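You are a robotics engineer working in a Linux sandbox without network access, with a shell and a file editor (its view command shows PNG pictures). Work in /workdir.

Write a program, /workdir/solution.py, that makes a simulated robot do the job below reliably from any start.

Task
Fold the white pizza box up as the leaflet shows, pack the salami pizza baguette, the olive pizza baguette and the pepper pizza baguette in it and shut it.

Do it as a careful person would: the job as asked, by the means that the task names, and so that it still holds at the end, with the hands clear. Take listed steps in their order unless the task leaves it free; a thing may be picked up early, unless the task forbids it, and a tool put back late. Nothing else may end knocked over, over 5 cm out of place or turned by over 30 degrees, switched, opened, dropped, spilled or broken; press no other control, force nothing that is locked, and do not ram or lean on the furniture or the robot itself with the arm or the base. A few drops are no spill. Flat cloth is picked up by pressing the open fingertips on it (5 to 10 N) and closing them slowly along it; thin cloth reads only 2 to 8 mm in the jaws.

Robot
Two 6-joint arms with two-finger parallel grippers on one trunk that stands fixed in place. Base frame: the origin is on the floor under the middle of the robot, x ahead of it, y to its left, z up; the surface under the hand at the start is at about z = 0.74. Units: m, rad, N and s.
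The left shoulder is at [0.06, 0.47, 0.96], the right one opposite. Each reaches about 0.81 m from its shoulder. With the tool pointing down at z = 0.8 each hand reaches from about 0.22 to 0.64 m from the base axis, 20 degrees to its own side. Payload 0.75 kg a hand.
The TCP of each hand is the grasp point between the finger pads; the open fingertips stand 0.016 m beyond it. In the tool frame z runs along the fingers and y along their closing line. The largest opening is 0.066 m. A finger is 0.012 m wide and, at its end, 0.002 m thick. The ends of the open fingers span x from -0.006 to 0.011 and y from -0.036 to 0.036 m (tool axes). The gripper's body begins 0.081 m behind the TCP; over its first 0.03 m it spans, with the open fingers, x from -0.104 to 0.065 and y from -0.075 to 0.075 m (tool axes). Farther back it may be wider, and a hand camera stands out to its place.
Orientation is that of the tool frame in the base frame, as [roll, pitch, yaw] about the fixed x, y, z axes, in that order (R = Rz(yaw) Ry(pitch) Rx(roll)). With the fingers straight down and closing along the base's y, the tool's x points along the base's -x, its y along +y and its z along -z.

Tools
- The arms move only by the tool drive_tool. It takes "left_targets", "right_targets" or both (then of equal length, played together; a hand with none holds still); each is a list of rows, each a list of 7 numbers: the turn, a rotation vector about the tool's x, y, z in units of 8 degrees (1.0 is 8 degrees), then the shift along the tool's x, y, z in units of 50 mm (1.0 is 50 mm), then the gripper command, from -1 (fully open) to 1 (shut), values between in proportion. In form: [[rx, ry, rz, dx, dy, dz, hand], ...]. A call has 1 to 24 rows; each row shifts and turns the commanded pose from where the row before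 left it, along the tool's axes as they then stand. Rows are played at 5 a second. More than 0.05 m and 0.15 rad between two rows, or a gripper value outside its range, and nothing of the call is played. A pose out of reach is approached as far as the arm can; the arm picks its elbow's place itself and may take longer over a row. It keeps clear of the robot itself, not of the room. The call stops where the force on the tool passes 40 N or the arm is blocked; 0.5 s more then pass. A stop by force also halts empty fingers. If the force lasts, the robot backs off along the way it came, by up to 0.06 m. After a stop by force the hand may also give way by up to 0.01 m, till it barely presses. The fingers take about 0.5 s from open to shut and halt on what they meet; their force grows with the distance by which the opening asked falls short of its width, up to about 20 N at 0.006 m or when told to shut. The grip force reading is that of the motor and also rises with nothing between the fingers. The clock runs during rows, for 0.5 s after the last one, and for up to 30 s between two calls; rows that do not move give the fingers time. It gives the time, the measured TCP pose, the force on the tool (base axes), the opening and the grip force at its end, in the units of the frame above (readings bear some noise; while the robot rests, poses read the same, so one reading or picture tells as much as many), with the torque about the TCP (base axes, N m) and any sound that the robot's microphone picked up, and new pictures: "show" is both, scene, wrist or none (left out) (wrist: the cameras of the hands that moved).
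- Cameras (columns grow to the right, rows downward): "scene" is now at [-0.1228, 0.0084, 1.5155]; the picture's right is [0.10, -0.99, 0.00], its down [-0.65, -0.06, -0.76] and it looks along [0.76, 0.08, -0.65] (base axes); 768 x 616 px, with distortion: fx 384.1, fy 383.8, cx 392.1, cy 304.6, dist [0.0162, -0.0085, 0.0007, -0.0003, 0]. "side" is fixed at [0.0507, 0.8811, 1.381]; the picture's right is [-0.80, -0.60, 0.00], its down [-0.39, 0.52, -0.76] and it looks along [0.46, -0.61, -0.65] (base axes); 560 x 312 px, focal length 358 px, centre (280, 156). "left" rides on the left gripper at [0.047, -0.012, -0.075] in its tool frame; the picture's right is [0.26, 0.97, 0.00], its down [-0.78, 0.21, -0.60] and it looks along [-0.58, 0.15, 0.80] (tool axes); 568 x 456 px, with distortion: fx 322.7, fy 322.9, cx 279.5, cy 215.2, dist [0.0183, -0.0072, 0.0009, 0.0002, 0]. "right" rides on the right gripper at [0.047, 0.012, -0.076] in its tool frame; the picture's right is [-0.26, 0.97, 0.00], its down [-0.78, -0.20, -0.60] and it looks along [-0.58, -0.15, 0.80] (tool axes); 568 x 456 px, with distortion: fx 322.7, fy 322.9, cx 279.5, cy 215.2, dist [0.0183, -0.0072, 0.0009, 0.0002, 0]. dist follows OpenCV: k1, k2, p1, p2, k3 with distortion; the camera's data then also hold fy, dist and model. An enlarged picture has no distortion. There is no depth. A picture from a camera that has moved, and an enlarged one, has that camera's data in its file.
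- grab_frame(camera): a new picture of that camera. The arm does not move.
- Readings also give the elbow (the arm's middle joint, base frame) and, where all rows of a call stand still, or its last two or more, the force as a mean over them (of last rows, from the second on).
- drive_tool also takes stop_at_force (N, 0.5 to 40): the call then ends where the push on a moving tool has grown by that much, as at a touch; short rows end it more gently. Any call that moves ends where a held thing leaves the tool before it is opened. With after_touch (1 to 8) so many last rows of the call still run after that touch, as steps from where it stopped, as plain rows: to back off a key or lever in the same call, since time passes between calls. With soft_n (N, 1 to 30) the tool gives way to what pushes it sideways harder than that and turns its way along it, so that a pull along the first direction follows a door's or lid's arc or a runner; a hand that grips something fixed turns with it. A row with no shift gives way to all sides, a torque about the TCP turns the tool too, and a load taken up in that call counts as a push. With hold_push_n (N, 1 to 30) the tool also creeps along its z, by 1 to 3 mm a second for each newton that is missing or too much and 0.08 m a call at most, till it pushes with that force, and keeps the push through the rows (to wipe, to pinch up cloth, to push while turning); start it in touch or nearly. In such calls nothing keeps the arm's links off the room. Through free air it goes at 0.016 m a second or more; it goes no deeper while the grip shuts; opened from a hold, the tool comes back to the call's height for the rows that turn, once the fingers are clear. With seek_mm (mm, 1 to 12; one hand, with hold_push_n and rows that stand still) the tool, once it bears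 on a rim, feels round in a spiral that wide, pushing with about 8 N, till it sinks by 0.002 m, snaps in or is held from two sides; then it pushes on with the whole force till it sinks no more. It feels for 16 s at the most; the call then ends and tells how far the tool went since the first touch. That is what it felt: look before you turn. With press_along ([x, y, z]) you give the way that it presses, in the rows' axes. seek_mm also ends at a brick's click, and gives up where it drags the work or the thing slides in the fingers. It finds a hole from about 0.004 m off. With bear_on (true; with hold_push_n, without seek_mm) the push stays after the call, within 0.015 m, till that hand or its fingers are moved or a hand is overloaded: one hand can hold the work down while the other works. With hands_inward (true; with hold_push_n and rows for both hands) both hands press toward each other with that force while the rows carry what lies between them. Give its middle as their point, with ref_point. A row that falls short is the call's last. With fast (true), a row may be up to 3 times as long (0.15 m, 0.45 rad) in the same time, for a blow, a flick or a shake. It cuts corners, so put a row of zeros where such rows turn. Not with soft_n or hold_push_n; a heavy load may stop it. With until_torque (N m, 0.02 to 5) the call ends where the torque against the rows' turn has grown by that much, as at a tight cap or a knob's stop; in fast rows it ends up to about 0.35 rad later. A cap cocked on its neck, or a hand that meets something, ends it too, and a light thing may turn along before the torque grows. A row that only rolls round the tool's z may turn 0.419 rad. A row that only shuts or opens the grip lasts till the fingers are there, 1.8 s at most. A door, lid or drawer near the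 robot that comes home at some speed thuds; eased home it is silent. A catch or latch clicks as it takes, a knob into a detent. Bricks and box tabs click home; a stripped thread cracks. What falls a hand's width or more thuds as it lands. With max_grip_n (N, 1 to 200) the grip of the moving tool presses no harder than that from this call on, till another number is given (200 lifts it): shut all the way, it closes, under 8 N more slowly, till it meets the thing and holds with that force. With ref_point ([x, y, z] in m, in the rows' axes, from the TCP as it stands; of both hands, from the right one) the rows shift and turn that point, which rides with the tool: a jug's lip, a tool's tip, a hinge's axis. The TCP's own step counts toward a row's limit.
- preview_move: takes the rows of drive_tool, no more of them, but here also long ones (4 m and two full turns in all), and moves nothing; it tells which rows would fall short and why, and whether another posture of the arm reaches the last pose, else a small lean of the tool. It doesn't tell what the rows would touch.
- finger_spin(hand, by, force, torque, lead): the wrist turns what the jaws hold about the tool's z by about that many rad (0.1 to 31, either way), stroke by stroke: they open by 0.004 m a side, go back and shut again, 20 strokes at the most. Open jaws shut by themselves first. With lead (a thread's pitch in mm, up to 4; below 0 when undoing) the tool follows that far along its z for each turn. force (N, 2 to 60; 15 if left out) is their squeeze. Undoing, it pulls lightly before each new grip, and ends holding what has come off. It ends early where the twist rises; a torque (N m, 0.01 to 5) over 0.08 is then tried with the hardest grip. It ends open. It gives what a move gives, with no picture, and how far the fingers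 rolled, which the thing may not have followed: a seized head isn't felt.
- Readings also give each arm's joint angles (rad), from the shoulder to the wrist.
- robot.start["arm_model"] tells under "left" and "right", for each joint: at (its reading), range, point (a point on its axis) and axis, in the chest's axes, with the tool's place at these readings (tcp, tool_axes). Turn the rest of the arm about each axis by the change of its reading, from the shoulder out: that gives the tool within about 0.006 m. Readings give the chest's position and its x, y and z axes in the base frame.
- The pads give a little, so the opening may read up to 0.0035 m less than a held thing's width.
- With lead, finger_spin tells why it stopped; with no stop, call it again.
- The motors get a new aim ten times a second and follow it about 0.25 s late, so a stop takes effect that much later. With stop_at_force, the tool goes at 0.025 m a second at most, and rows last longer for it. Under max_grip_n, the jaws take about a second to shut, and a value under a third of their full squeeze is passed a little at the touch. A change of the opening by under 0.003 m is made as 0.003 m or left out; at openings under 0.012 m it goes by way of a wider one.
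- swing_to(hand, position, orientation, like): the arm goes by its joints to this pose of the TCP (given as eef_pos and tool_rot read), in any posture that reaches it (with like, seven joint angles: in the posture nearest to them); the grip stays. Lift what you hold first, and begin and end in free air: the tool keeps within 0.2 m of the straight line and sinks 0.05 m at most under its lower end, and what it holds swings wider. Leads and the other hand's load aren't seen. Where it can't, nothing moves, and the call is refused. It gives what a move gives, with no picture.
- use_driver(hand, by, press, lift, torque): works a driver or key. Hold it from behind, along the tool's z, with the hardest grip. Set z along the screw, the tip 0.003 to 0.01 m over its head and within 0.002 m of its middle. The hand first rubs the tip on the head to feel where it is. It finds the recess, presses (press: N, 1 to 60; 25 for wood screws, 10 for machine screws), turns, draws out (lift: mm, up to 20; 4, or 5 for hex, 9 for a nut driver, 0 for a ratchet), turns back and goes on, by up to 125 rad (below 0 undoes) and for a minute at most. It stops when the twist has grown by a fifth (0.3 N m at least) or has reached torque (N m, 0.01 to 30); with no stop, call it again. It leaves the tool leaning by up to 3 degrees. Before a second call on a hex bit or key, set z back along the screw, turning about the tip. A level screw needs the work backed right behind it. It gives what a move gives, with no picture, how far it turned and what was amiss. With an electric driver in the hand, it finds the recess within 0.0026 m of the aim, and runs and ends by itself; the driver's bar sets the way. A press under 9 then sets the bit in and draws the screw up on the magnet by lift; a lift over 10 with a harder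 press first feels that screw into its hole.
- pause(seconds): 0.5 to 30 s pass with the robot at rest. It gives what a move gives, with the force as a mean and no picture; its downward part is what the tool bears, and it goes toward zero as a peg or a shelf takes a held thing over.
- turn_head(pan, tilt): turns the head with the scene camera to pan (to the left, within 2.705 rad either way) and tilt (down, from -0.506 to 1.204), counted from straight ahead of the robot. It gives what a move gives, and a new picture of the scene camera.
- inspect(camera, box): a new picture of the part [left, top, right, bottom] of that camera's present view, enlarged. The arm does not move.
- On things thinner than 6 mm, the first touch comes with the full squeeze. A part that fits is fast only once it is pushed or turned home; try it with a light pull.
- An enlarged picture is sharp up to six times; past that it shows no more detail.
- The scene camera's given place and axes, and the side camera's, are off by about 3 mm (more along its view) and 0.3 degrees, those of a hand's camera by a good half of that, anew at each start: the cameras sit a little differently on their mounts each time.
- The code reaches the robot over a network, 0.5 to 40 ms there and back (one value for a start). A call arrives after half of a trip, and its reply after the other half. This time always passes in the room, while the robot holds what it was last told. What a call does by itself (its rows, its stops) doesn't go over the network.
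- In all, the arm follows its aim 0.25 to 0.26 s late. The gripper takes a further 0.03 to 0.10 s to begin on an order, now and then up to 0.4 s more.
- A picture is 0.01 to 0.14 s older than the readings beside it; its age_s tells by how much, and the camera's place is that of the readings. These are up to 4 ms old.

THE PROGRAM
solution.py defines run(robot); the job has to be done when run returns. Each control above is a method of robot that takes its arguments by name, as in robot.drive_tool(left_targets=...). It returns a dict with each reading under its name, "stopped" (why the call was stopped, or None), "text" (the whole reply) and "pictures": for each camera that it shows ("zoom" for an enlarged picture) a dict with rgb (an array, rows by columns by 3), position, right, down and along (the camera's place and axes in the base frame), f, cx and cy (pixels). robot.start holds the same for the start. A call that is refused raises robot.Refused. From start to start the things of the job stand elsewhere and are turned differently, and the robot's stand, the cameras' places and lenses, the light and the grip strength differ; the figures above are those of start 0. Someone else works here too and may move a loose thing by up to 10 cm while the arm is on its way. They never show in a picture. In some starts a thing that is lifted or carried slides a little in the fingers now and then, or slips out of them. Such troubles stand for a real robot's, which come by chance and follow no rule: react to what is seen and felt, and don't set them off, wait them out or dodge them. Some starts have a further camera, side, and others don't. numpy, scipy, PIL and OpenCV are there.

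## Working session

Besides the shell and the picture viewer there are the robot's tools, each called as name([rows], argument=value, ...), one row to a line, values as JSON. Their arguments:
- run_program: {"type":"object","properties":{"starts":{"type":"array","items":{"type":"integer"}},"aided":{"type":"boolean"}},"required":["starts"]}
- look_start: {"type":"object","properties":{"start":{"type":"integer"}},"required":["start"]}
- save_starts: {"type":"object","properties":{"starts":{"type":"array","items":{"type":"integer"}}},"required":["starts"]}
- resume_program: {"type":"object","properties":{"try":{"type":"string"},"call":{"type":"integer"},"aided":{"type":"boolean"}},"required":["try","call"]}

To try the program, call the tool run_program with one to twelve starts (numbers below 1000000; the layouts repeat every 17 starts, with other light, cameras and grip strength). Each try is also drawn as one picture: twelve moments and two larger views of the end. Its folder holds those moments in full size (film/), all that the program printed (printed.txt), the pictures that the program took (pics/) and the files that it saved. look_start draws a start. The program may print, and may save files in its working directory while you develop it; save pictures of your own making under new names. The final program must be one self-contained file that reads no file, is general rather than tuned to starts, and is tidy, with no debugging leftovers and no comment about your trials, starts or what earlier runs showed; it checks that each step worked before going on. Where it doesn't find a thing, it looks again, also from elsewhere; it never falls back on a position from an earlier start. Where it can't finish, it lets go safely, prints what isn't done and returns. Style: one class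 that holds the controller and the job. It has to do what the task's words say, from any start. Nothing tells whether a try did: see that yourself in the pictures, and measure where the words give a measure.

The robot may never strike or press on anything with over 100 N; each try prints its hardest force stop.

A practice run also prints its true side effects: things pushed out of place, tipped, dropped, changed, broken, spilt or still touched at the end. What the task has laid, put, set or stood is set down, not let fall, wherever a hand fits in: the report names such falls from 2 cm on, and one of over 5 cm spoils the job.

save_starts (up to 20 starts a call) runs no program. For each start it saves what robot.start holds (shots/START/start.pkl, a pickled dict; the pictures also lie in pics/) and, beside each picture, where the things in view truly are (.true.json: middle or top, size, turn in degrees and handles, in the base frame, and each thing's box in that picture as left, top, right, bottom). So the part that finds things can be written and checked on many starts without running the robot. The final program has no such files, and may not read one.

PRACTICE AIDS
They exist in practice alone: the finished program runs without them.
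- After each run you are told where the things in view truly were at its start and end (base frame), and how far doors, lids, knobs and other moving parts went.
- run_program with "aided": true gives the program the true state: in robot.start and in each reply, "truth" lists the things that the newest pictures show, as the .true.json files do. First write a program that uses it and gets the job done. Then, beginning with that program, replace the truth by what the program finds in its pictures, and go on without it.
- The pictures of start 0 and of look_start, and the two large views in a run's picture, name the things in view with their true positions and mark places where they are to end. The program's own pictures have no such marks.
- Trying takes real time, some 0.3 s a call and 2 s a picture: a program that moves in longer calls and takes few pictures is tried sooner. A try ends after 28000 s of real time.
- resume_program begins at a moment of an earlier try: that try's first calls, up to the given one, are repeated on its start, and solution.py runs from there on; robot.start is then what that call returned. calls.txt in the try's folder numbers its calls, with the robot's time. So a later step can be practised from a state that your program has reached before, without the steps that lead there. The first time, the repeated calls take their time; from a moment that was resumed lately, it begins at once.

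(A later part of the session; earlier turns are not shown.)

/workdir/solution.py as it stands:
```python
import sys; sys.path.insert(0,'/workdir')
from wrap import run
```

run_program(starts=[199], aided=true)

```text
start 199: the program ran to its end; ended at 1066 s after 453 calls; force stops 0; side effects: none; picture: runs/090_start199/film.png
truly, at the start (base frame, m): white pizza box middle [0.452, 0.033, 0.741], turned -3.0 degrees; salami pizza baguette middle [0.438, -0.314, 0.754], turned -82.0 degrees; white pizza box inside top [0.452, 0.035, 0.743], turned -3.0 degrees; olive pizza baguette middle [0.518, -0.309, 0.754], turned -84.0 degrees; pepper pizza baguette middle [0.598, -0.303, 0.754], turned -86.0 degrees; white pizza box left side middle [0.321, 0.04, 0.741], turned to 0.0 degrees (shut 90.0, open 0.0); white pizza box inner wall middle [0.442, -0.153, 0.741], turned to 0.0 degrees (shut 90.0, open 0.0); white pizza box wall top middle [0.443, -0.126, 0.741], turned to -0.0 degrees (shut 90.0, open 0.0); baking tray middle [0.518, -0.309, 0.746], turned -84.0 degrees; white pizza box left front ear middle [0.314, -0.092, 0.741], turned to -0.0 degrees (shut 90.0, open 0.0); white pizza box front wall middle [0.445, -0.098, 0.741], turned to -0.0 degrees (shut 90.0, open 0.0); white pizza box left back ear middle [0.328, 0.171, 0.741], turned to 0.0 degrees (shut 90.0, open 0.0); white pizza box back wall middle [0.459, 0.164, 0.741], turned to -0.0 degrees (shut 90.0, open 0.0); white pizza box right front ear middle [0.575, -0.106, 0.741], turned to -0.0 degrees (shut 90.0, open 0.0); white pizza box left lid wing middle [0.345, 0.3, 0.741], turned to 0.0 degrees (shut 90.0, open 0.0); white pizza box right side middle [0.583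, 0.026, 0.741], turned to 0.0 degrees (shut 90.0, open 0.0)
truly, at the end (base frame, m): white pizza box middle [0.412, 0.099, 0.742], turned 0.0 degrees; salami pizza baguette middle [0.438, -0.314, 0.754], turned -82.0 degrees; white pizza box inside top [0.412, 0.101, 0.743], turned 0.0 degrees; olive pizza baguette middle [0.518, -0.309, 0.754], turned -84.0 degrees; pepper pizza baguette middle [0.598, -0.303, 0.754], turned -86.0 degrees; blue t-shirt middle [0.49, -0.595, 0.779], its own corners (two of the hem, then the upper outer ends) [[0.409, -0.59, 0.746], [0.485, -0.572, 0.745], [0.506, -0.693, 0.745], [0.429, -0.522, 0.747]], the middle of its top edge [0.582, -0.648, 0.746], 17% lying open; green shorts middle [0.477, 0.673, 0.777], its own corners (two of the hem, then the upper outer ends) [[0.425, 0.682, 0.745], [0.429, 0.564, 0.745], [0.538, 0.55, 0.747], [0.565, 0.699, 0.747]], the middle of its top edge [0.493, 0.595, 0.745], 18% lying open; white tub middle [0.481, -0.605, 0.777], turned -90.0 degrees; red tub middle [0.475, 0.666, 0.777], turned -90.0 degrees; white pizza box lid flap middle [0.409, 0.478, 0.742], turned to 0.1 degrees (shut 90.0, open 0.0); white pizza box left lid wing middle [0.288, 0.359, 0.742], turned to 0.0 degrees (shut 90.0, open 0.0); white pizza box lid middle [0.41, 0.356, 0.742], turned to -1.7 degrees (shut 90.0, open 0.0)
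truly, parts that move: white pizza box left side turns from 90 (shut) to 0 (open) degrees: 0 at the start, 0 to 141.6 on the way, 84.4 at the end; white pizza box inner wall turns from 90 (shut) to 0 (open) degrees: 0 at the start, 0 to 0.4 on the way, 0.1 at the end; white pizza box wall top turns from 90 (shut) to 0 (open) degrees: -0 at the start, -0.2 to 0.3 on the way, -0.1 at the end; white pizza box left front ear turns from 90 (shut) to 0 (open) degrees: -0 at the start, -12 to 144.2 on the way, 85.4 at the end; white pizza box front wall turns from 90 (shut) to 0 (open) degrees: -0 at the start, -0.4 to 0.4 on the way, -0.1 at the end; white pizza box left back ear turns from 90 (shut) to 0 (open) degrees: 0 at the start, -12.3 to 150.4 on the way, 84.7 at the end; white pizza box back wall turns from 90 (shut) to 0 (open) degrees: -0 at the start, -0.7 to 14.4 on the way, 1.4 at the end; white pizza box right front ear turns from 90 (shut) to 0 (open) degrees: -0 at the start, -17.3 to 0.3 on the way, -1.6 at the end
Trying to fold the ears in: the left arm doesn't reach.
Stopped: could not fold the ears in. Not done: fold the ears in, lock the front wall, raise the lid, fold the near wing in, fold the far wing in, fold the flap in, let go of the box, pack the salami baguette, pack the olive baguette, pack the pepper baguette, put the tray back, shut the lid.
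```

```bash
cd /workdir && cp job_ctx19b.py solution.py && cmp job.py solution.py && echo same; ls runs | tail -5; ls runs/090_start199 | head -30; wc -l runs/090_start199/log.txt
```

```text
same
089_start200
089_start201
089_start202
089_start203
090_start199
calls.txt
ck_253.6_0.3111_-0.6025.pkl
ck_483.1_0.3099_-0.6059.pkl
ck_484.1_0.3097_-0.6059.pkl
ck_67.4_0.3103_-0.6032.pkl
film
film.png
log.txt
pics
printed.txt
rec.pkl
solution.py
463 runs/090_start199/log.txt
```

```bash
cd /workdir && grep -n "def " job.py
```

```text
24:def vec(*values):
28:def unit(v):
32:def sind(angle):
36:def cosd(angle):
40:def heading(v):
44:def rotmat(v):
48:def rotvec(matrix):
52:def Rx(angle):
56:def Ry(angle):
60:def Rz(angle):
64:def steps(first, last, size):
69:def block(*spans, spacing=0.014):
75:def mirrored(outline):
79:def symmetric(*half):
118:def arm_frames(name, q):
133:def arm_joints(name, point, tool):
147:def within(q, limits):
151:def by_finger(side, point, tool, opening, back=0.0):
156:def moved(pose, offset):
160:def joint_lag(q, way):
200:def draw_blank():
212:def panel_at(points):
217:def front_angles(rise, fold):
223:def sample_rims():
236:def carried_by(hinge):
241:def panel_frames(angles):
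267:def project(picture, camera, points):
282:def sample(image, pixels, outside=0.0):
286:def disc(radius):
290:def outside(points, shape):
299:    def __init__(self, robot):
317:    def call(self, control, **arguments):
329:    def wait(self, seconds):
333:    def read(self, arm, name):
336:    def width(self, arm):
339:    def joints(self, arm):
343:    def take_over(self, arm):
350:    def regain(self, arm):
362:    def hand(self, arm, q=None):
368:    def solve(self, arm, point, tool):
373:    def reaches(self, arm, point, tool):
376:    def leaning(self, arm, point, tool):
382:    def facing(self, arm, point, least):
390:    def backed(self, arm, pose, distance):
395:    def rows_to(self, arm, q, opening, leading):
411:    def play(self, arms, courses, may_stop=False, **options):
445:    def follow(self, arm, poses, stride=0.025, **options):
455:    def shift(self, arm, offset, **options):
458:    def set_jaws(self, arm, openings, **options):
461:    def arrive(self, arm, pose):
478:    def press_down(self, arm, force, **options):
485:    def drag(self, arm, offset, force):
495:    def lift_off(self, arm):
499:    def carry(self, place, arms, poses, shares=None, **options):
515:    def body(self, arm, q, opening):
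524:    def room_gap(self, points):
532:    def gaps(self, arm, targets):
540:    def travel(self, arm, goal, opening, least=0.008):
561:    def park(self, arm):
565:    def approach(self, arm, pose, hover=None):
576:    def check_place(self, arm, slack, trouble):
580:    def holds(self, arm):
583:    def check_pinch(self, arm):
587:    def pinch(self, arm):
591:    def let_go(self, arm, opening=0.026, back=0.06):
595:    def clear_view(self, arm, angles):
603:    def box_frame(self, state=None):
607:    def angles(self, state=None):
610:    def angle(self, hinge):
613:    def to_room(self, point):
617:    def to_box(self, point):
621:    def room_frames(self, state):
627:    def card_points(self, without=()):
632:    def forget(self, indices, doubt):
636:    def expect(self, angles, felt=False):
644:    def make_view(self, picture, arm=None):
665:    def camera(self, view, state):
685:    def visible_edges(self, view, state):
711:    def evidence(self, view, pixel, across, slack):
730:    def likeliest(self, view, states, slack, costs=0):
735:    def search_place(self, view, state, reach, swing, size):
754:    def search_angles(self, view, state, expected):
776:    def refine(self, view, state, prior, radii):
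799:    def edge_jacobian(self, view, state, edges, pixel, across):
816:    def fit_box(self, view, reach, least):
840:    def fit_hand(self, view):
854:    def zoom_on(self, points, margin):
864:    def hand_view(self, arm):
867:    def look(self, arm=None):
875:    def find_box(self):
883:    def from_above(self, view, image, xs, ys, height):
889:    def measure_table(self, view):
906:    def outlines(self, view, image, shape, middle, reach, yaws, height, cell=0.002):
922:    def find_food(self):
948:    def on_panel(self, panel, spot, angles=None):
953:    def grip_on(self, panel, spot, way, angles=None, flipped=True):
958:    def take(self, arm, pose, opening=0.034):
962:    def crease(self, arm, pose, start, peak, rest, seconds):
969:    def stands_at(self, place, slack):
972:    def folding_place(self, least=0.402, inset=0.08):
978:    def wall_spot(self):
982:    def way_to_edge(self):
987:    def drag_blank(self):
995:    def tip_blank(self):
1000:        def pose(rise):
1020:    def at_foot(self, side, y, lean, width, opening, lift=0.0):
1026:    def raise_side(self, side):
1052:    def roll_wall(self, side, y, first):
1064:    def crease_wall(self, side, y):
1068:        def bent(angle, out=0.134):
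1089:    def near_wall_grip(self, angle):
1093:    def fetch_box(self, place):
1100:    def restore_blank(self):
1105:    def fold_back_ear(self, side):
1108:        def pose(angle):
1116:    def fold_front_ear(self, side):
1120:        def pose(angle, lift=0.0, off=0.009):
1134:    def open_ears(self):
1138:    def fold_ears(self):
1151:    def front_fold(self):
1154:    def raise_front(self):
1160:        def pushing(rise, fold, out=0.092, off=0.005):
1197:    def lock_front(self):
1201:    def tuck_front(self):
1207:        def pose(fold, lift=0.0, gap=0.004):
1236:    def front_is_locked(self):
1241:    def holding_grip(self):
1244:    def can_hold(self, place):
1250:    def hold_box(self, place, slack=0.012):
1265:    def release_box(self):
1270:    def lid_place(self):
1273:    def flap_grip(self, x, back, lid, flap):
1276:    def raise_lid(self):
1281:        def under(rise, opening=0.045):
1314:    def lid_slope(self):
1317:    def hold_open_box(self):
1321:    def lid_toward(self, share, *goals):
1326:    def fold_wing(self, side):
1330:        def pose(angle):
1340:    def fold_flap(self):
1344:        def pose(angle):
1354:    def from_room(self, point, tool, opening):
1357:    def baguette_grip(self, arm, point, yaw, pitch):
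1363:    def slot_grip(self, arm, kind, pitch, box):
1368:    def packing_way(self, kind, point, yaw, box, margins=(0.016, 0)):
1378:    def arrange(self, food):
1393:    def move_box(self, place):
1402:    def on_tray(self, point):
1405:    def tray_stroke(self, shift, food):
1420:    def drag_tray(self, shift):
1443:    def sight_baguette(self, view, point, yaw):
1450:    def sight_leaning(self, view, point, yaw):
1471:    def side_offset(self, view, point, yaw, slack):
1478:    def height_above(self, arm, pose):
1481:    def descend(self, arm, pose):
1488:    def grasp_baguette(self, arm, point, yaw, pitch):
1504:    def check_load(self, arm):
1508:    def make_room(self, arm, slot):
1519:    def pack(self, kind):
1550:    def is_packed(self, kind):
1560:    def behind_lid(self, back, lid, out=0.09, off=0.005):
1567:    def push_lid(self, first, last, out):
1571:    def lower_lid(self):
1585:    def shut_lid(self):
1589:        def at_front(y, z):
1619:    def square_back_wall(self):
1628:    def is_shut(self):
1633:    def survey(self):
1653:    def withdraw(self, arm):
1664:    def stand_back(self):
1671:    def back_off(self):
1676:    def attempt(self, aim, done, step):
1689:    def plan(self):
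1691:        def stands(hinge, least):
1713:    def run(self):
1725:def run(robot):
```

```bash
cd /workdir && sed -n 955,1155p job.py; sed -n 335,475p job.py
```

```text
        point, turn = self.on_panel(panel, vec(*spot, 0), angles)
        return point, turn @ Rz(way) @ LEVEL @ Rz(180 * flipped), 0.0

    def take(self, arm, pose, opening=0.034):
        self.approach(arm, (*pose[:2], opening))
        self.pinch(arm)

    def crease(self, arm, pose, start, peak, rest, seconds):
        """Bend a pinched panel far past its place, let the crease set, and ease it back."""
        self.follow(arm, [pose(angle) for angle in steps(start, peak, 4)])
        self.wait(seconds)
        self.check_pinch(arm)
        self.follow(arm, [pose(angle) for angle in steps(peak, rest, 4)])

    def stands_at(self, place, slack):
        return np.hypot(*(self.state[BOX[:2]] - place)) < slack and abs(self.state[BOX[3]]) < 5 * slack

    def folding_place(self, least=0.402, inset=0.08):
        """A place at the table's edge that both arms reach, with room for the flat blank."""
        return max(least, self.edge + inset), np.clip(0.2, self.free[0] + 0.23, self.free[1] - 0.41)

    # ---- Leaflet, step 2: the side walls ----

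    def wall_spot(self):
        """Where along a side wall the left hand works, so that its wrist stays well bent."""
        return np.clip(0.25 - self.state[BOX[1]], -0.075, 0.06)

    def way_to_edge(self):
        """How far the blank has to slide for its near wall to overhang the table's edge."""
        x, y = self.folding_place(0.426, 0.133)
        return vec(x - 0.1065 - self.to_room((-0.1065, self.wall_spot(), 0))[0], y - self.state[BOX[1]], 0)

    def drag_blank(self):
        arm, point = self.left, vec(-0.02, 0.085, 0.011)
        self.approach(arm, (point, self.facing(arm, point, 0), 0.06))
        way = self.way_to_edge()
        self.drag(arm, way, 8)
        self.state[BOX[:3]] += way
        self.clear_view(arm, {})

    def tip_blank(self):
        """The left hand pins the far wall down while the right one tips the blank up about it."""
        self.restore_blank()
        wall, hinge = self.angle("near side") + 3, vec(0.1065, 0, CARD / 2)

        def pose(rise):
            for way in range(52, 53 + int(rise / 2)):
                angles = {"near side": wall - 0.7 * rise}
                point, tool, _ = self.grip_on("near side", (-0.1245, -0.128), way, angles)
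                point, tool = hinge + Ry(rise) @ (point - hinge), Ry(rise) @ tool
                if self.reaches(self.right, point, tool):
                    break
            return point, tool, 0.0

        self.take(self.right, pose(0), 0.04)
        self.approach(self.left, (vec(0.118, 0.04, 0.011), DOWN, 0.0))
        self.press_down(self.left, 12, bear_on=True)
        self.follow(self.right, [pose(rise) for rise in np.r_[steps(0, 52, 2.5), steps(52, 27, 2.5)]])
        self.regain(self.left)
        self.shift(self.left, (0.02, 0, 0.06))
        self.follow(self.right, [pose(rise) for rise in steps(27, 0, 2.5)])
        self.let_go(self.right)
        self.park(self.right)
        self.clear_view(self.left, {"far side": 16, "near side": 82})

    def at_foot(self, side, y, lean, width, opening, lift=0.0):
        """One fingertip on the bottom at a wall's foot, the other one this far beyond it."""
        sense = SIDES[side]
        tool = Ry(-sense * lean) @ JAWS_X
        return (*by_finger(-sense, vec(sense * 0.1, y, 0.008 + lift), tool, width)[:2], opening)

    def raise_side(self, side):
        """With one finger pressed on the bottom, the other draws a wall's edge in.

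        A low wall is wedged in the jaws and rolled up with the hand; it springs back by half.
        A steeper one stands up between them and can be creased.
        """
        arm, wall = self.left, f"{side} side"
        if side == "far":
            self.restore_blank()
            self.attempt("lift the far wall off the table", lambda: self.angle(wall) > 9, self.tip_blank)
        elif self.angle(wall) < LOW_WALL or self.way_to_edge()[0] > 0.01:
            self.attempt("bring the blank to the table's edge",
                         lambda: (np.abs(self.way_to_edge()) < (0.007, 0.02, 1)).all(), self.drag_blank)
        y, low = self.wall_spot(), self.angle(wall) < LOW_WALL
        lean, force, grip = (ROLL[side][0], 6, 8) if low else (0, 10, 200)
        span = 0.004 + WALL * cosd(self.angle(wall) - lean) if low else 0.015
        pose = partial(self.at_foot, side, y, lean)
        self.approach(arm, pose(0.06, 0.06), pose(0.06, 0.06, 0.065))
        self.press_down(arm, force)
        squeeze = [pose(max(opening, span), opening) for opening in steps(0.06, max(span - 0.008, 0.013), 0.004)]
        self.follow(arm, squeeze + squeeze[-1:] * 2, hold_push_n=force, max_grip_n=grip, may_stop=True)
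        if self.width(arm) > 0.022:
            self.roll_wall(side, y, lean)
        else:
            self.crease_wall(side, y)

    def roll_wall(self, side, y, first):
        arm, wall, last = self.left, f"{side} side", ROLL[side][1]
        pose, width = partial(self.at_foot, side, y), self.width(arm)
        self.follow(arm, [pose(lean, width, arm.opening) for lean in steps(first, last, 2.4)],
                    hold_push_n=6, may_stop=True)
        self.set_jaws(arm, [arm.opening] * 10, hold_push_n=6, bear_on=True, may_stop=True)
        self.wait(20)
        self.follow(arm, [pose(last - 17, width, OPEN, 0.01)], max_grip_n=200)
        self.regain(arm)
        self.follow(arm, [pose(0, width, OPEN, 0.06)])
        self.clear_view(arm, {wall: 0.58 * (self.angle(wall) + last - first)})

    def crease_wall(self, side, y):
        """Bend a wall till it stays up, then take it nearer its edge so that the hand clears the bottom."""
        arm, wall, sense = self.left, f"{side} side", SIDES[side]

        def bent(angle, out=0.134):
            pose = self.grip_on(wall, (sense * out, y), 90 + 90 * sense, {wall: angle}, sense > 0)
            return moved(pose, (0, 0, 0.002))

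        self.regain(arm)
        self.follow(arm, [bent(90, 0.113)] * 4, may_stop=True)
        self.check_pinch(arm)
        self.crease(arm, partial(bent, out=0.113), 90, 130, 80, 10)
        self.set_jaws(arm, [0.024] * 3)
        self.follow(arm, [(*bent(80)[:2], 0.024)], stride=0.007)
        self.pinch(arm)
        if not self.stands_at(self.folding_place(), 0.01):
            self.carry(self.folding_place(), [arm], [bent(80)])
        self.crease(arm, bent, 80, 144, 86, 40)
        self.check_pinch(arm)
        self.let_go(arm)
        self.expect({wall: 83}, felt=True)
        self.clear_view(arm, {})

    # ---- Step 3: the ears ----

    def near_wall_grip(self, angle):
        y = -0.05 if self.front_is_locked() else 0.035
        return self.grip_on("near side", (-0.132, y), -20, {"near side": angle})

    def fetch_box(self, place):
        pose = self.near_wall_grip(self.angle("near side") + 1)
        self.take(self.left, pose, 0.028)
        self.carry(place, [self.left], [pose])
        self.let_go(self.left)
        self.clear_view(self.left, {})

    def restore_blank(self):
        """Bring the half-folded blank back to where it is worked on, if it has strayed."""
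        if not self.stands_at(self.folding_place(), 0.025):
            self.fetch_box(self.folding_place())

    def fold_back_ear(self, side):
        ear, wall, sense = f"{side} back ear", f"{side} side", SIDES[side]

        def pose(angle):
            return self.grip_on(ear, (sense * 0.1335, 0.149), 90 + 90 * sense, {ear: angle, wall: 85})

        self.take(self.left, pose(self.angle(ear)), 0.03)
        self.crease(self.left, pose, self.angle(ear), 150, 84, 20)
        self.let_go(self.left, 0.024)
        self.clear_view(self.left, {ear: 82, wall: 84})

    def fold_front_ear(self, side):
        """Sweep an ear in with the shut fingers, as the wrist can't turn that far here."""
        arm, ear, sense = self.left, f"{side} front ear", SIDES[side]

        def pose(angle, lift=0.0, off=0.009):
            point = self.on_panel(ear, vec(sense * 0.156, -0.1433, -off), {ear: angle})[0]
            point[2] = 0.05 + lift
            farthest = point + 0.02 * unit(point - self.to_box(SHOULDER[arm.name]))
            tool = self.leaning(arm, farthest, Rx(-27) @ JAWS_X_FLIPPED)
            return point + 0.02 * tool[:, 2], tool, 0.0

        start = self.angle(ear)
        self.approach(arm, pose(start, 0, 0.018), pose(start, 0.05, 0.018))
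        self.follow(arm, [pose(angle) for angle in steps(start, 133, 9)])
        self.wait(20)
        self.follow(arm, [pose(angle) for angle in steps(133, 60, 10)] + [pose(60, 0.05)])
        self.clear_view(arm, {ear: 88, f"{side} side": 84})

    def open_ears(self):
        return [(side, end) for end in ("back", "front") for side in SIDES
                if self.angle(f"{side} {end} ear") < 72]

    def fold_ears(self):
        self.restore_blank()
        point = vec(0, -0.19, 0.011)
        pose = point, self.facing(self.right, point, 36), 0.04
        self.approach(self.right, pose, moved(pose, (0, 0, 0.06)))
        self.press_down(self.right, 8, bear_on=True)
        for side, end in self.open_ears():
            (self.fold_back_ear if end == "back" else self.fold_front_ear)(side)
        self.lift_off(self.right)
        self.clear_view(self.right, {})

    # ---- Steps 4 to 6: the front wall ----

    def front_fold(self):
        return self.angle("wall top") + self.angle("inner wall")

    def raise_front(self):
        """The right hand's fingers roll the front up and over. The left one holds the near wall and

    def width(self, arm):
        return self.read(arm, "grip_width")

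    def joints(self, arm):
        tool = Rotation.from_euler("xyz", self.read(arm, "tool_rot")).as_matrix()
        return arm_joints(arm.name, self.read(arm, "eef_pos") + tool @ TIP, tool)

    def take_over(self, arm):
        """Go on from the measured pose, which is the commanded one after a stop."""
        arm.aim = arm.farthest = np.clip(self.joints(arm), *JOINT_RANGE)
        arm.way, arm.trim = np.zeros((2, 6))
        arm.lead = joint_lag(arm.aim, 0)
        arm.sent = self.joints(arm) + arm.lead

    def regain(self, arm):
        """Make the commanded pose known again after the arm has given way by itself.
        Close to the robot's body this is refused, and the arm stays adrift till its next travel."""
        if arm.adrift:
            asked = self.joints(arm)
            with suppress(RuntimeError):
                self.call("swing_to", hand=arm.name, position=list(self.read(arm, "eef_pos")),
                          orientation=list(self.read(arm, "tool_rot")),
                          like=list(self.read(arm, "joint angles")))
                self.take_over(arm)
                arm.sent, arm.lead, arm.adrift = asked, asked - arm.aim, False

    def hand(self, arm, q=None):
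        """The pose at which the arm is aimed, or the one that it has at these joint readings."""
        errors = self.state[ARM[arm.name]]
        point, tool = arm_frames(arm.name, (arm.aim if q is None else q) + errors[:6])[:2]
        return self.to_box(point + errors[6:9]), self.box_frame()[1].T @ tool, arm.opening

    def solve(self, arm, point, tool):
        errors = self.state[ARM[arm.name]]
        point, tool = self.to_room(point) - errors[6:9], self.box_frame()[1] @ tool
        return arm_joints(arm.name, point, tool) - errors[:6]

    def reaches(self, arm, point, tool):
        return within(self.solve(arm, point, tool)[1:3], JOINT_EASE[:, 1:3])

    def leaning(self, arm, point, tool):
        """The tool's axes, leaned toward the shoulder as far as the reach asks."""
        away = point - self.to_box(SHOULDER[arm.name])
        tools = [rotmat(unit(vec(away[1], -away[0], 0)) * np.radians(angle)) @ tool for angle in range(55)]
        return next((tool for tool in tools if self.reaches(arm, point, tool)), tools[-1])

    def facing(self, arm, point, least):
        """The axes of a tool with level fingertips that leans toward its side, easy on the joints."""
        away = heading(point - self.to_box(SHOULDER[arm.name]))
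        tools = (Rz(away + SENSE[arm.name] * turn) @ Ry(-lean) @ DOWN
                 for lean in range(least, 55) for turn in range(0, 50, 3))
        easy = (tool for tool in tools if within(self.solve(arm, point, tool), JOINT_EASE))
        return next(easy, Rz(away) @ Ry(-55) @ DOWN)

    def backed(self, arm, pose, distance):
        """A pose drawn back along its fingers by this distance, or as far as the arm reaches."""
        poses = (moved(pose, -back * pose[1][:, 2]) for back in np.linspace(distance, 0, 12))
        return next((p for p in poses if within(self.solve(arm, *p[:2]), JOINT_RANGE)), pose)

    def rows_to(self, arm, q, opening, leading):
        """The rows that bring the arm to these joint angles, led by what the joints will lag."""
        q = np.clip(q, *JOINT_RANGE)
        change = q - arm.farthest
        if leading:
            turned = (change * arm.way <= 0) & (np.abs(change) > 0.001)
            arm.way = np.where(turned, np.sign(change), arm.way)
            arm.lead = joint_lag(q, arm.way) + arm.trim
        arm.farthest = np.where((change * arm.way > 0) | (not leading), q, arm.farthest)
        (start, first), (end, last) = (arm_frames(arm.name, x)[:2] for x in (arm.sent, q + arm.lead))
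        shift, turn = end - start - (last - first) @ TIP, rotvec(first.T @ last)
        count = int(max(np.linalg.norm(shift) / 0.049, np.linalg.norm(turn) / 0.148)) + 1
        arm.aim, arm.sent, arm.opening = q, q + arm.lead, opening
        return [np.r_[turn / count / np.radians(8), shift @ first @ rotmat(turn * k / count) / count / 0.05,
                      np.clip(1 - 2 * opening / OPEN, -1, 1)].tolist() for k in range(count)]

    def play(self, arms, courses, may_stop=False, **options):
        """Drive each arm through its (joints, opening) targets. Where it may stop, a slip of the
        card is passed over and any other stop ends the move."""
        for arm, course in zip(arms, courses):
            for (q, _), (before, _) in zip(course, [(arm.aim, 0), *course]):
                q[5] = np.unwrap([before[5], q[5]])[1]
                if not within(q, JOINT_RANGE + JOINT_GRACE):
                    raise RuntimeError(f"the {arm.name} arm doesn't reach")
        pressing = "hold_push_n" in options
        if pressing:
            options["press_along"] = (-arm_frames(arms[0].name, arms[0].sent)[1][2]).tolist()
            arms[0].adrift = True
        rows, passed = [], []
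        for number, targets in enumerate(zip(*courses), 1):
            new = [self.rows_to(arm, *target, not pressing) for arm, target in zip(arms, targets)]
            count = max(map(len, new))
            rows += zip(*(part + [[0.0] * 6 + part[-1][6:]] * (count - len(part)) for part in new))
            passed += [number] * count
        for first in range(0, len(rows), 24):
            parts = zip(arms, zip(*rows[first:first + 24]))
            targets = {f"{arm.name}_targets": list(part) for arm, part in parts}
            reply = self.call("drive_tool", **targets, **options)
            if reply["stopped"] or "out of reach" in reply["text"]:
                self.left.adrift = self.right.adrift = True
                for arm in arms:
                    self.take_over(arm)
                if not may_stop:
                    raise RuntimeError(f"the arm was stopped: {reply['stopped'] or 'out of reach'}")
                slip = re.search(r"row (\d+).*left the tool", reply["stopped"] or "")
                if slip:
                    done = passed[first + int(slip[1]) - 1]
                    self.play(arms, [course[done:] for course in courses], may_stop, **options)
                return

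    def follow(self, arm, poses, stride=0.025, **options):
        """Move the hand through these poses on straight ways."""
        course = []
        for start, end in zip([self.hand(arm)] + poses, poses):
            shift, turn = end[0] - start[0], rotvec(start[1].T @ end[1])
            count = max(1, np.linalg.norm(shift) / stride, np.linalg.norm(turn) / 0.096)
            course += [(self.solve(arm, start[0] + share * shift, start[1] @ rotmat(share * turn)),
                        start[2] + share * (end[2] - start[2])) for share in steps(0, 1, 1 / count)]
        self.play([arm], [course], **options)

    def shift(self, arm, offset, **options):
        self.follow(arm, [moved(self.hand(arm), offset)], **options)

    def set_jaws(self, arm, openings, **options):
        self.play([arm], [[(arm.aim, opening) for opening in openings]], **options)

    def arrive(self, arm, pose):
        """Glide to a pose through free air, and trim the joints until the readings agree."""
        start = self.hand(arm)[0]
        self.follow(arm, [moved(pose, share * 0.015 * unit(start - pose[0])) for share in (1, 0.4, 0.12, 0)
                          if share * 0.015 <= np.linalg.norm(start - pose[0])])
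        for _ in range(3):
            point, tool, _ = self.hand(arm, self.joints(arm))
            if np.linalg.norm(point - pose[0]) < 0.0015 and np.linalg.norm(rotvec(tool.T @ pose[1])) < 0.01:
                break
            miss = arm.aim - self.joints(arm)
            miss[np.abs(miss) < 0.0012] = 0
            friction = joint_lag(arm.aim, 1) - joint_lag(arm.aim, 0)
            change = np.where(miss * arm.way < 0, -0.3 * np.sign(miss) * friction, 0.9 * miss)
            arm.trim = np.clip(arm.trim + change, -0.025, 0.025)
            arm.way, arm.farthest = np.where(miss != 0, np.sign(miss), arm.way), arm.aim
```

```bash
cd /workdir && grep -n -i "front_ear\|film\|CHECKPOINT\|ear" runs/090_start199/log.txt | cut -c1-220 | head -80; ls runs/090_start199/pics | wc -l
```

```text
27:  32    67  CHECKPOINT 1 call 32
28:  32    67  == 1 raise the near side wall
29:  32    67  raise_side near
57:  54   116   roll_wall near 0.06 -13
59:  56   123      . l 10 at [-120.    58.8   19.9] off [-1.2 -1.2 -6.3] 0.6° w 44.0/44 F [-5.  3. 10.] hold_push_n bear_on
64:  64   154  raise_side near
77:  73   170   crease_wall near 0.06
96:  93   254  CHECKPOINT 2 call 93
125: 114   287       . l 10 at [122.2  36.2   3.1] off [ 4.2 -3.8 -5.9] 1.1° w 0.0/0 F [-3.  3. 15.] hold_push_n bear_on
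148: 140   348      . l 10 at [126.5  52.9  22.3] off [11.1 -7.1 -5.4] 1.2° w 43.7/43 F [-0.  2. 10.] hold_push_n bear_on
189: 182   483  CHECKPOINT 3 call 182
190: 182   483  == 3 set the near side wall upright
191: 183   484  CHECKPOINT 4 call 183
192: 183   484  == 4 fold the ears in
193: 183   484  fold_ears
203: 192   498      . r 10 at [   4.  -187.1   10.2] off [4.  2.9 1.2] 1.1° w 40.8/40 F [-6. -5. 11.] hold_push_n bear_on
204: 192   498   fold_back_ear far
222: 207   550   fold_back_ear near
241: 224   605   fold_front_ear far
247: 230   616        film true box [413.  94.] -0.0 NS85 FS84 NB85 FB84 FF-6
249: 232   618        film true box [413.  94.] -0.0 NS85 FS66 NB85 FB84 FF-6
251: 234   619        film true box [413.  94.] -0.1 NS85 FS45 FB84 FF-4
253: 236   619        film true box [413.  94.] -0.1 NS85 FS41 FB84 FF-4
255: 238   620        film true box [413.  94.] -0.1 NS85 FS43 FB84 FF-4
257: 240   624       film true box [413.  94.] -0.1 NS85 FS66 NB85 FB84 FF-4
259: 244   648       film true box [413.  94.] -0.1 NS85 FS66 NB85 FB84 FF-4
262: 247   656   fold_front_ear near
268: 253   667        film true box [413.  94.] -0.3 NS85 FS66 NB85 FB84 FF-4
270: 255   669        film true box [413.  94.] -0.3 NS85 FS66 NB85 FB84 FF-4
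272: 257   670        film true box [413.  94.] -0.3 NS85 FS66 NB85 FB84 FF-4
274: 259   670        film true box [413.  94.] -0.3 NS85 FS66 NB85 FB84 FF-4
276: 261   671        film true box [413.  94.] -0.3 NS85 FS66 NB85 FB84 FF-4
278: 263   675       film true box [414.  94.] -0.3 NS92 FS66 NB85 FB84 NF144 FF-4
280: 267   699       film true box [414.  95.] -0.3 NS85 FS66 NB85 FB84 NF86 FF-4
286: 275   716  fold_ears
296: 283   729      . r 10 at [   2.9 -185.8   10.1] off [2.9 4.2 1.1] 0.8° w 40.8/40 F [-7. -7. 12.] hold_push_n bear_on
297: 283   729   fold_front_ear far
303: 289   740        film true box [416.  97.] -0.0 NS85 FS66 NB85 FB84 NF86 FF-4
305: 291   742        film true box [416.  97.] -0.0 NS85 FS40 NB85 FB84 NF86 FF-3
307: 293   742        film true box [412.  97.] 1.0 NS85 FS31 NB85 FB84 NF86 FF-2
309: 295   743        film true box [410.  97.] 1.7 NS85 NB85 FB84 NF86
311: 297   744        film true box [410.  97.] 1.7 NS85 NB85 FB84 NF86
313: 299   748       film true box [410.  97.] 1.6 NS85 FS26 NB85 FB84 NF86
315: 303   772       film true box [410.  98.] 1.7 NS85 FS26 NB85 FB84 NF86
321: 311   789  fold_ears
333: 321   804      . r 10 at [   1.5 -190.     9.7] off [1.5 0.  0.7] 0.4° w 40.8/40 F [-5. -3. 11.] hold_push_n bear_on
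334: 321   804   fold_front_ear far
340: 327   815        film true box [410.  96.] 1.4 NS85 FS26 NB85 FB84 NF86 FF-2
342: 329   817        film true box [417.  95.] -0.2 NS85 NB85 FB84 NF86
344: 331   818        film true box [418.  95.] -0.3 NS85 NB85 FB84 NF86
346: 333   819        film true box [418.  96.] -0.3 NS85 NB85 FB84 NF86
348: 335   820        film true box [418.  96.] -0.3 NS85 NB85 FB84 NF86
350: 337   824       film true box [416.  96.] 0.0 NS85 FS21 FB84 NF86
352: 341   848       film true box [419.  96.] -0.7 NS85 FS22 FB84 NF86
358: 349   865  fold_ears
370: 359   880      . r 10 at [   2.4 -188.8    9.8] off [2.4 1.2 0.8] 0.9° w 41.0/40 F [-1.  0. 10.] hold_push_n bear_on
371: 359   880   fold_front_ear far
377: 365   890        film true box [419.  96.] -0.7 NS85 FS22 NB85 FB84 NF86
379: 366   890        film true box [419.  96.] -0.7 NS85 FS22 NB85 FB84 NF86
380: 366   890  MISS the left arm doesn't reach < play < play < follow < arrive < approach < fold_front_ear < fold_ears
391: 378   911  fold_ears
402: 387   931      . r 10 at [   2.6 -188.9    9.9] off [2.6 1.1 0.9] 0.6° w 40.8/40 F [-6. -4. 11.] hold_push_n bear_on
403: 387   931   fold_front_ear far
409: 393   940        film true box [417.  99.] -1.1 NS85 FS22 NB85 FB84 NF86
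411: 395   943        film true box [418.  99.] -1.2 NS85 NB85 FB84 NF86
413: 397   944        film true box [418.  99.] -1.3 NS85 NB85 FB84 NF86
415: 399   944        film true box [418.  99.] -1.3 NS85 NB85 FB84 NF86
417: 401   945        film true box [418.  99.] -1.3 NS85 NB85 FB84 NF86
419: 403   949       film true box [418.  99.] -1.1 NS84 FS17 FB84 NF86
421: 407   973       film true box [419.  99.] -1.5 NS84 FS21 FB84 NF86
427: 415   990  fold_ears
439: 425  1005      . r 10 at [   1.5 -190.1   10. ] off [ 1.5 -0.1  1. ] 0.5° w 40.8/40 F [-7. -6. 12.] hold_push_n bear_on
440: 425  1005   fold_front_ear far
446: 431  1016        film true box [419.  99.] -1.5 NS84 FS21 NB85 FB84 NF85
448: 433  1018        film true box [420.  99.] -1.6 NS84 NB85 FB84 NF85
450: 435  1019        film true box [420.  99.] -1.6 NS84 NB85 FB84 NF85
452: 437  1020        film true box [420.  99.] -1.6 NS84 NB85 FB84 NF85
454: 439  1020        film true box [418.  99.] -1.3 NS84 NB85 FB84 NF85
456: 441  1025       film true box [410. 100.] 0.8 NS84 FS12 FB84 NF85
458: 445  1049       film true box [412. 100.] 0.5 NS84 FS21 FB84 NF85
266
```

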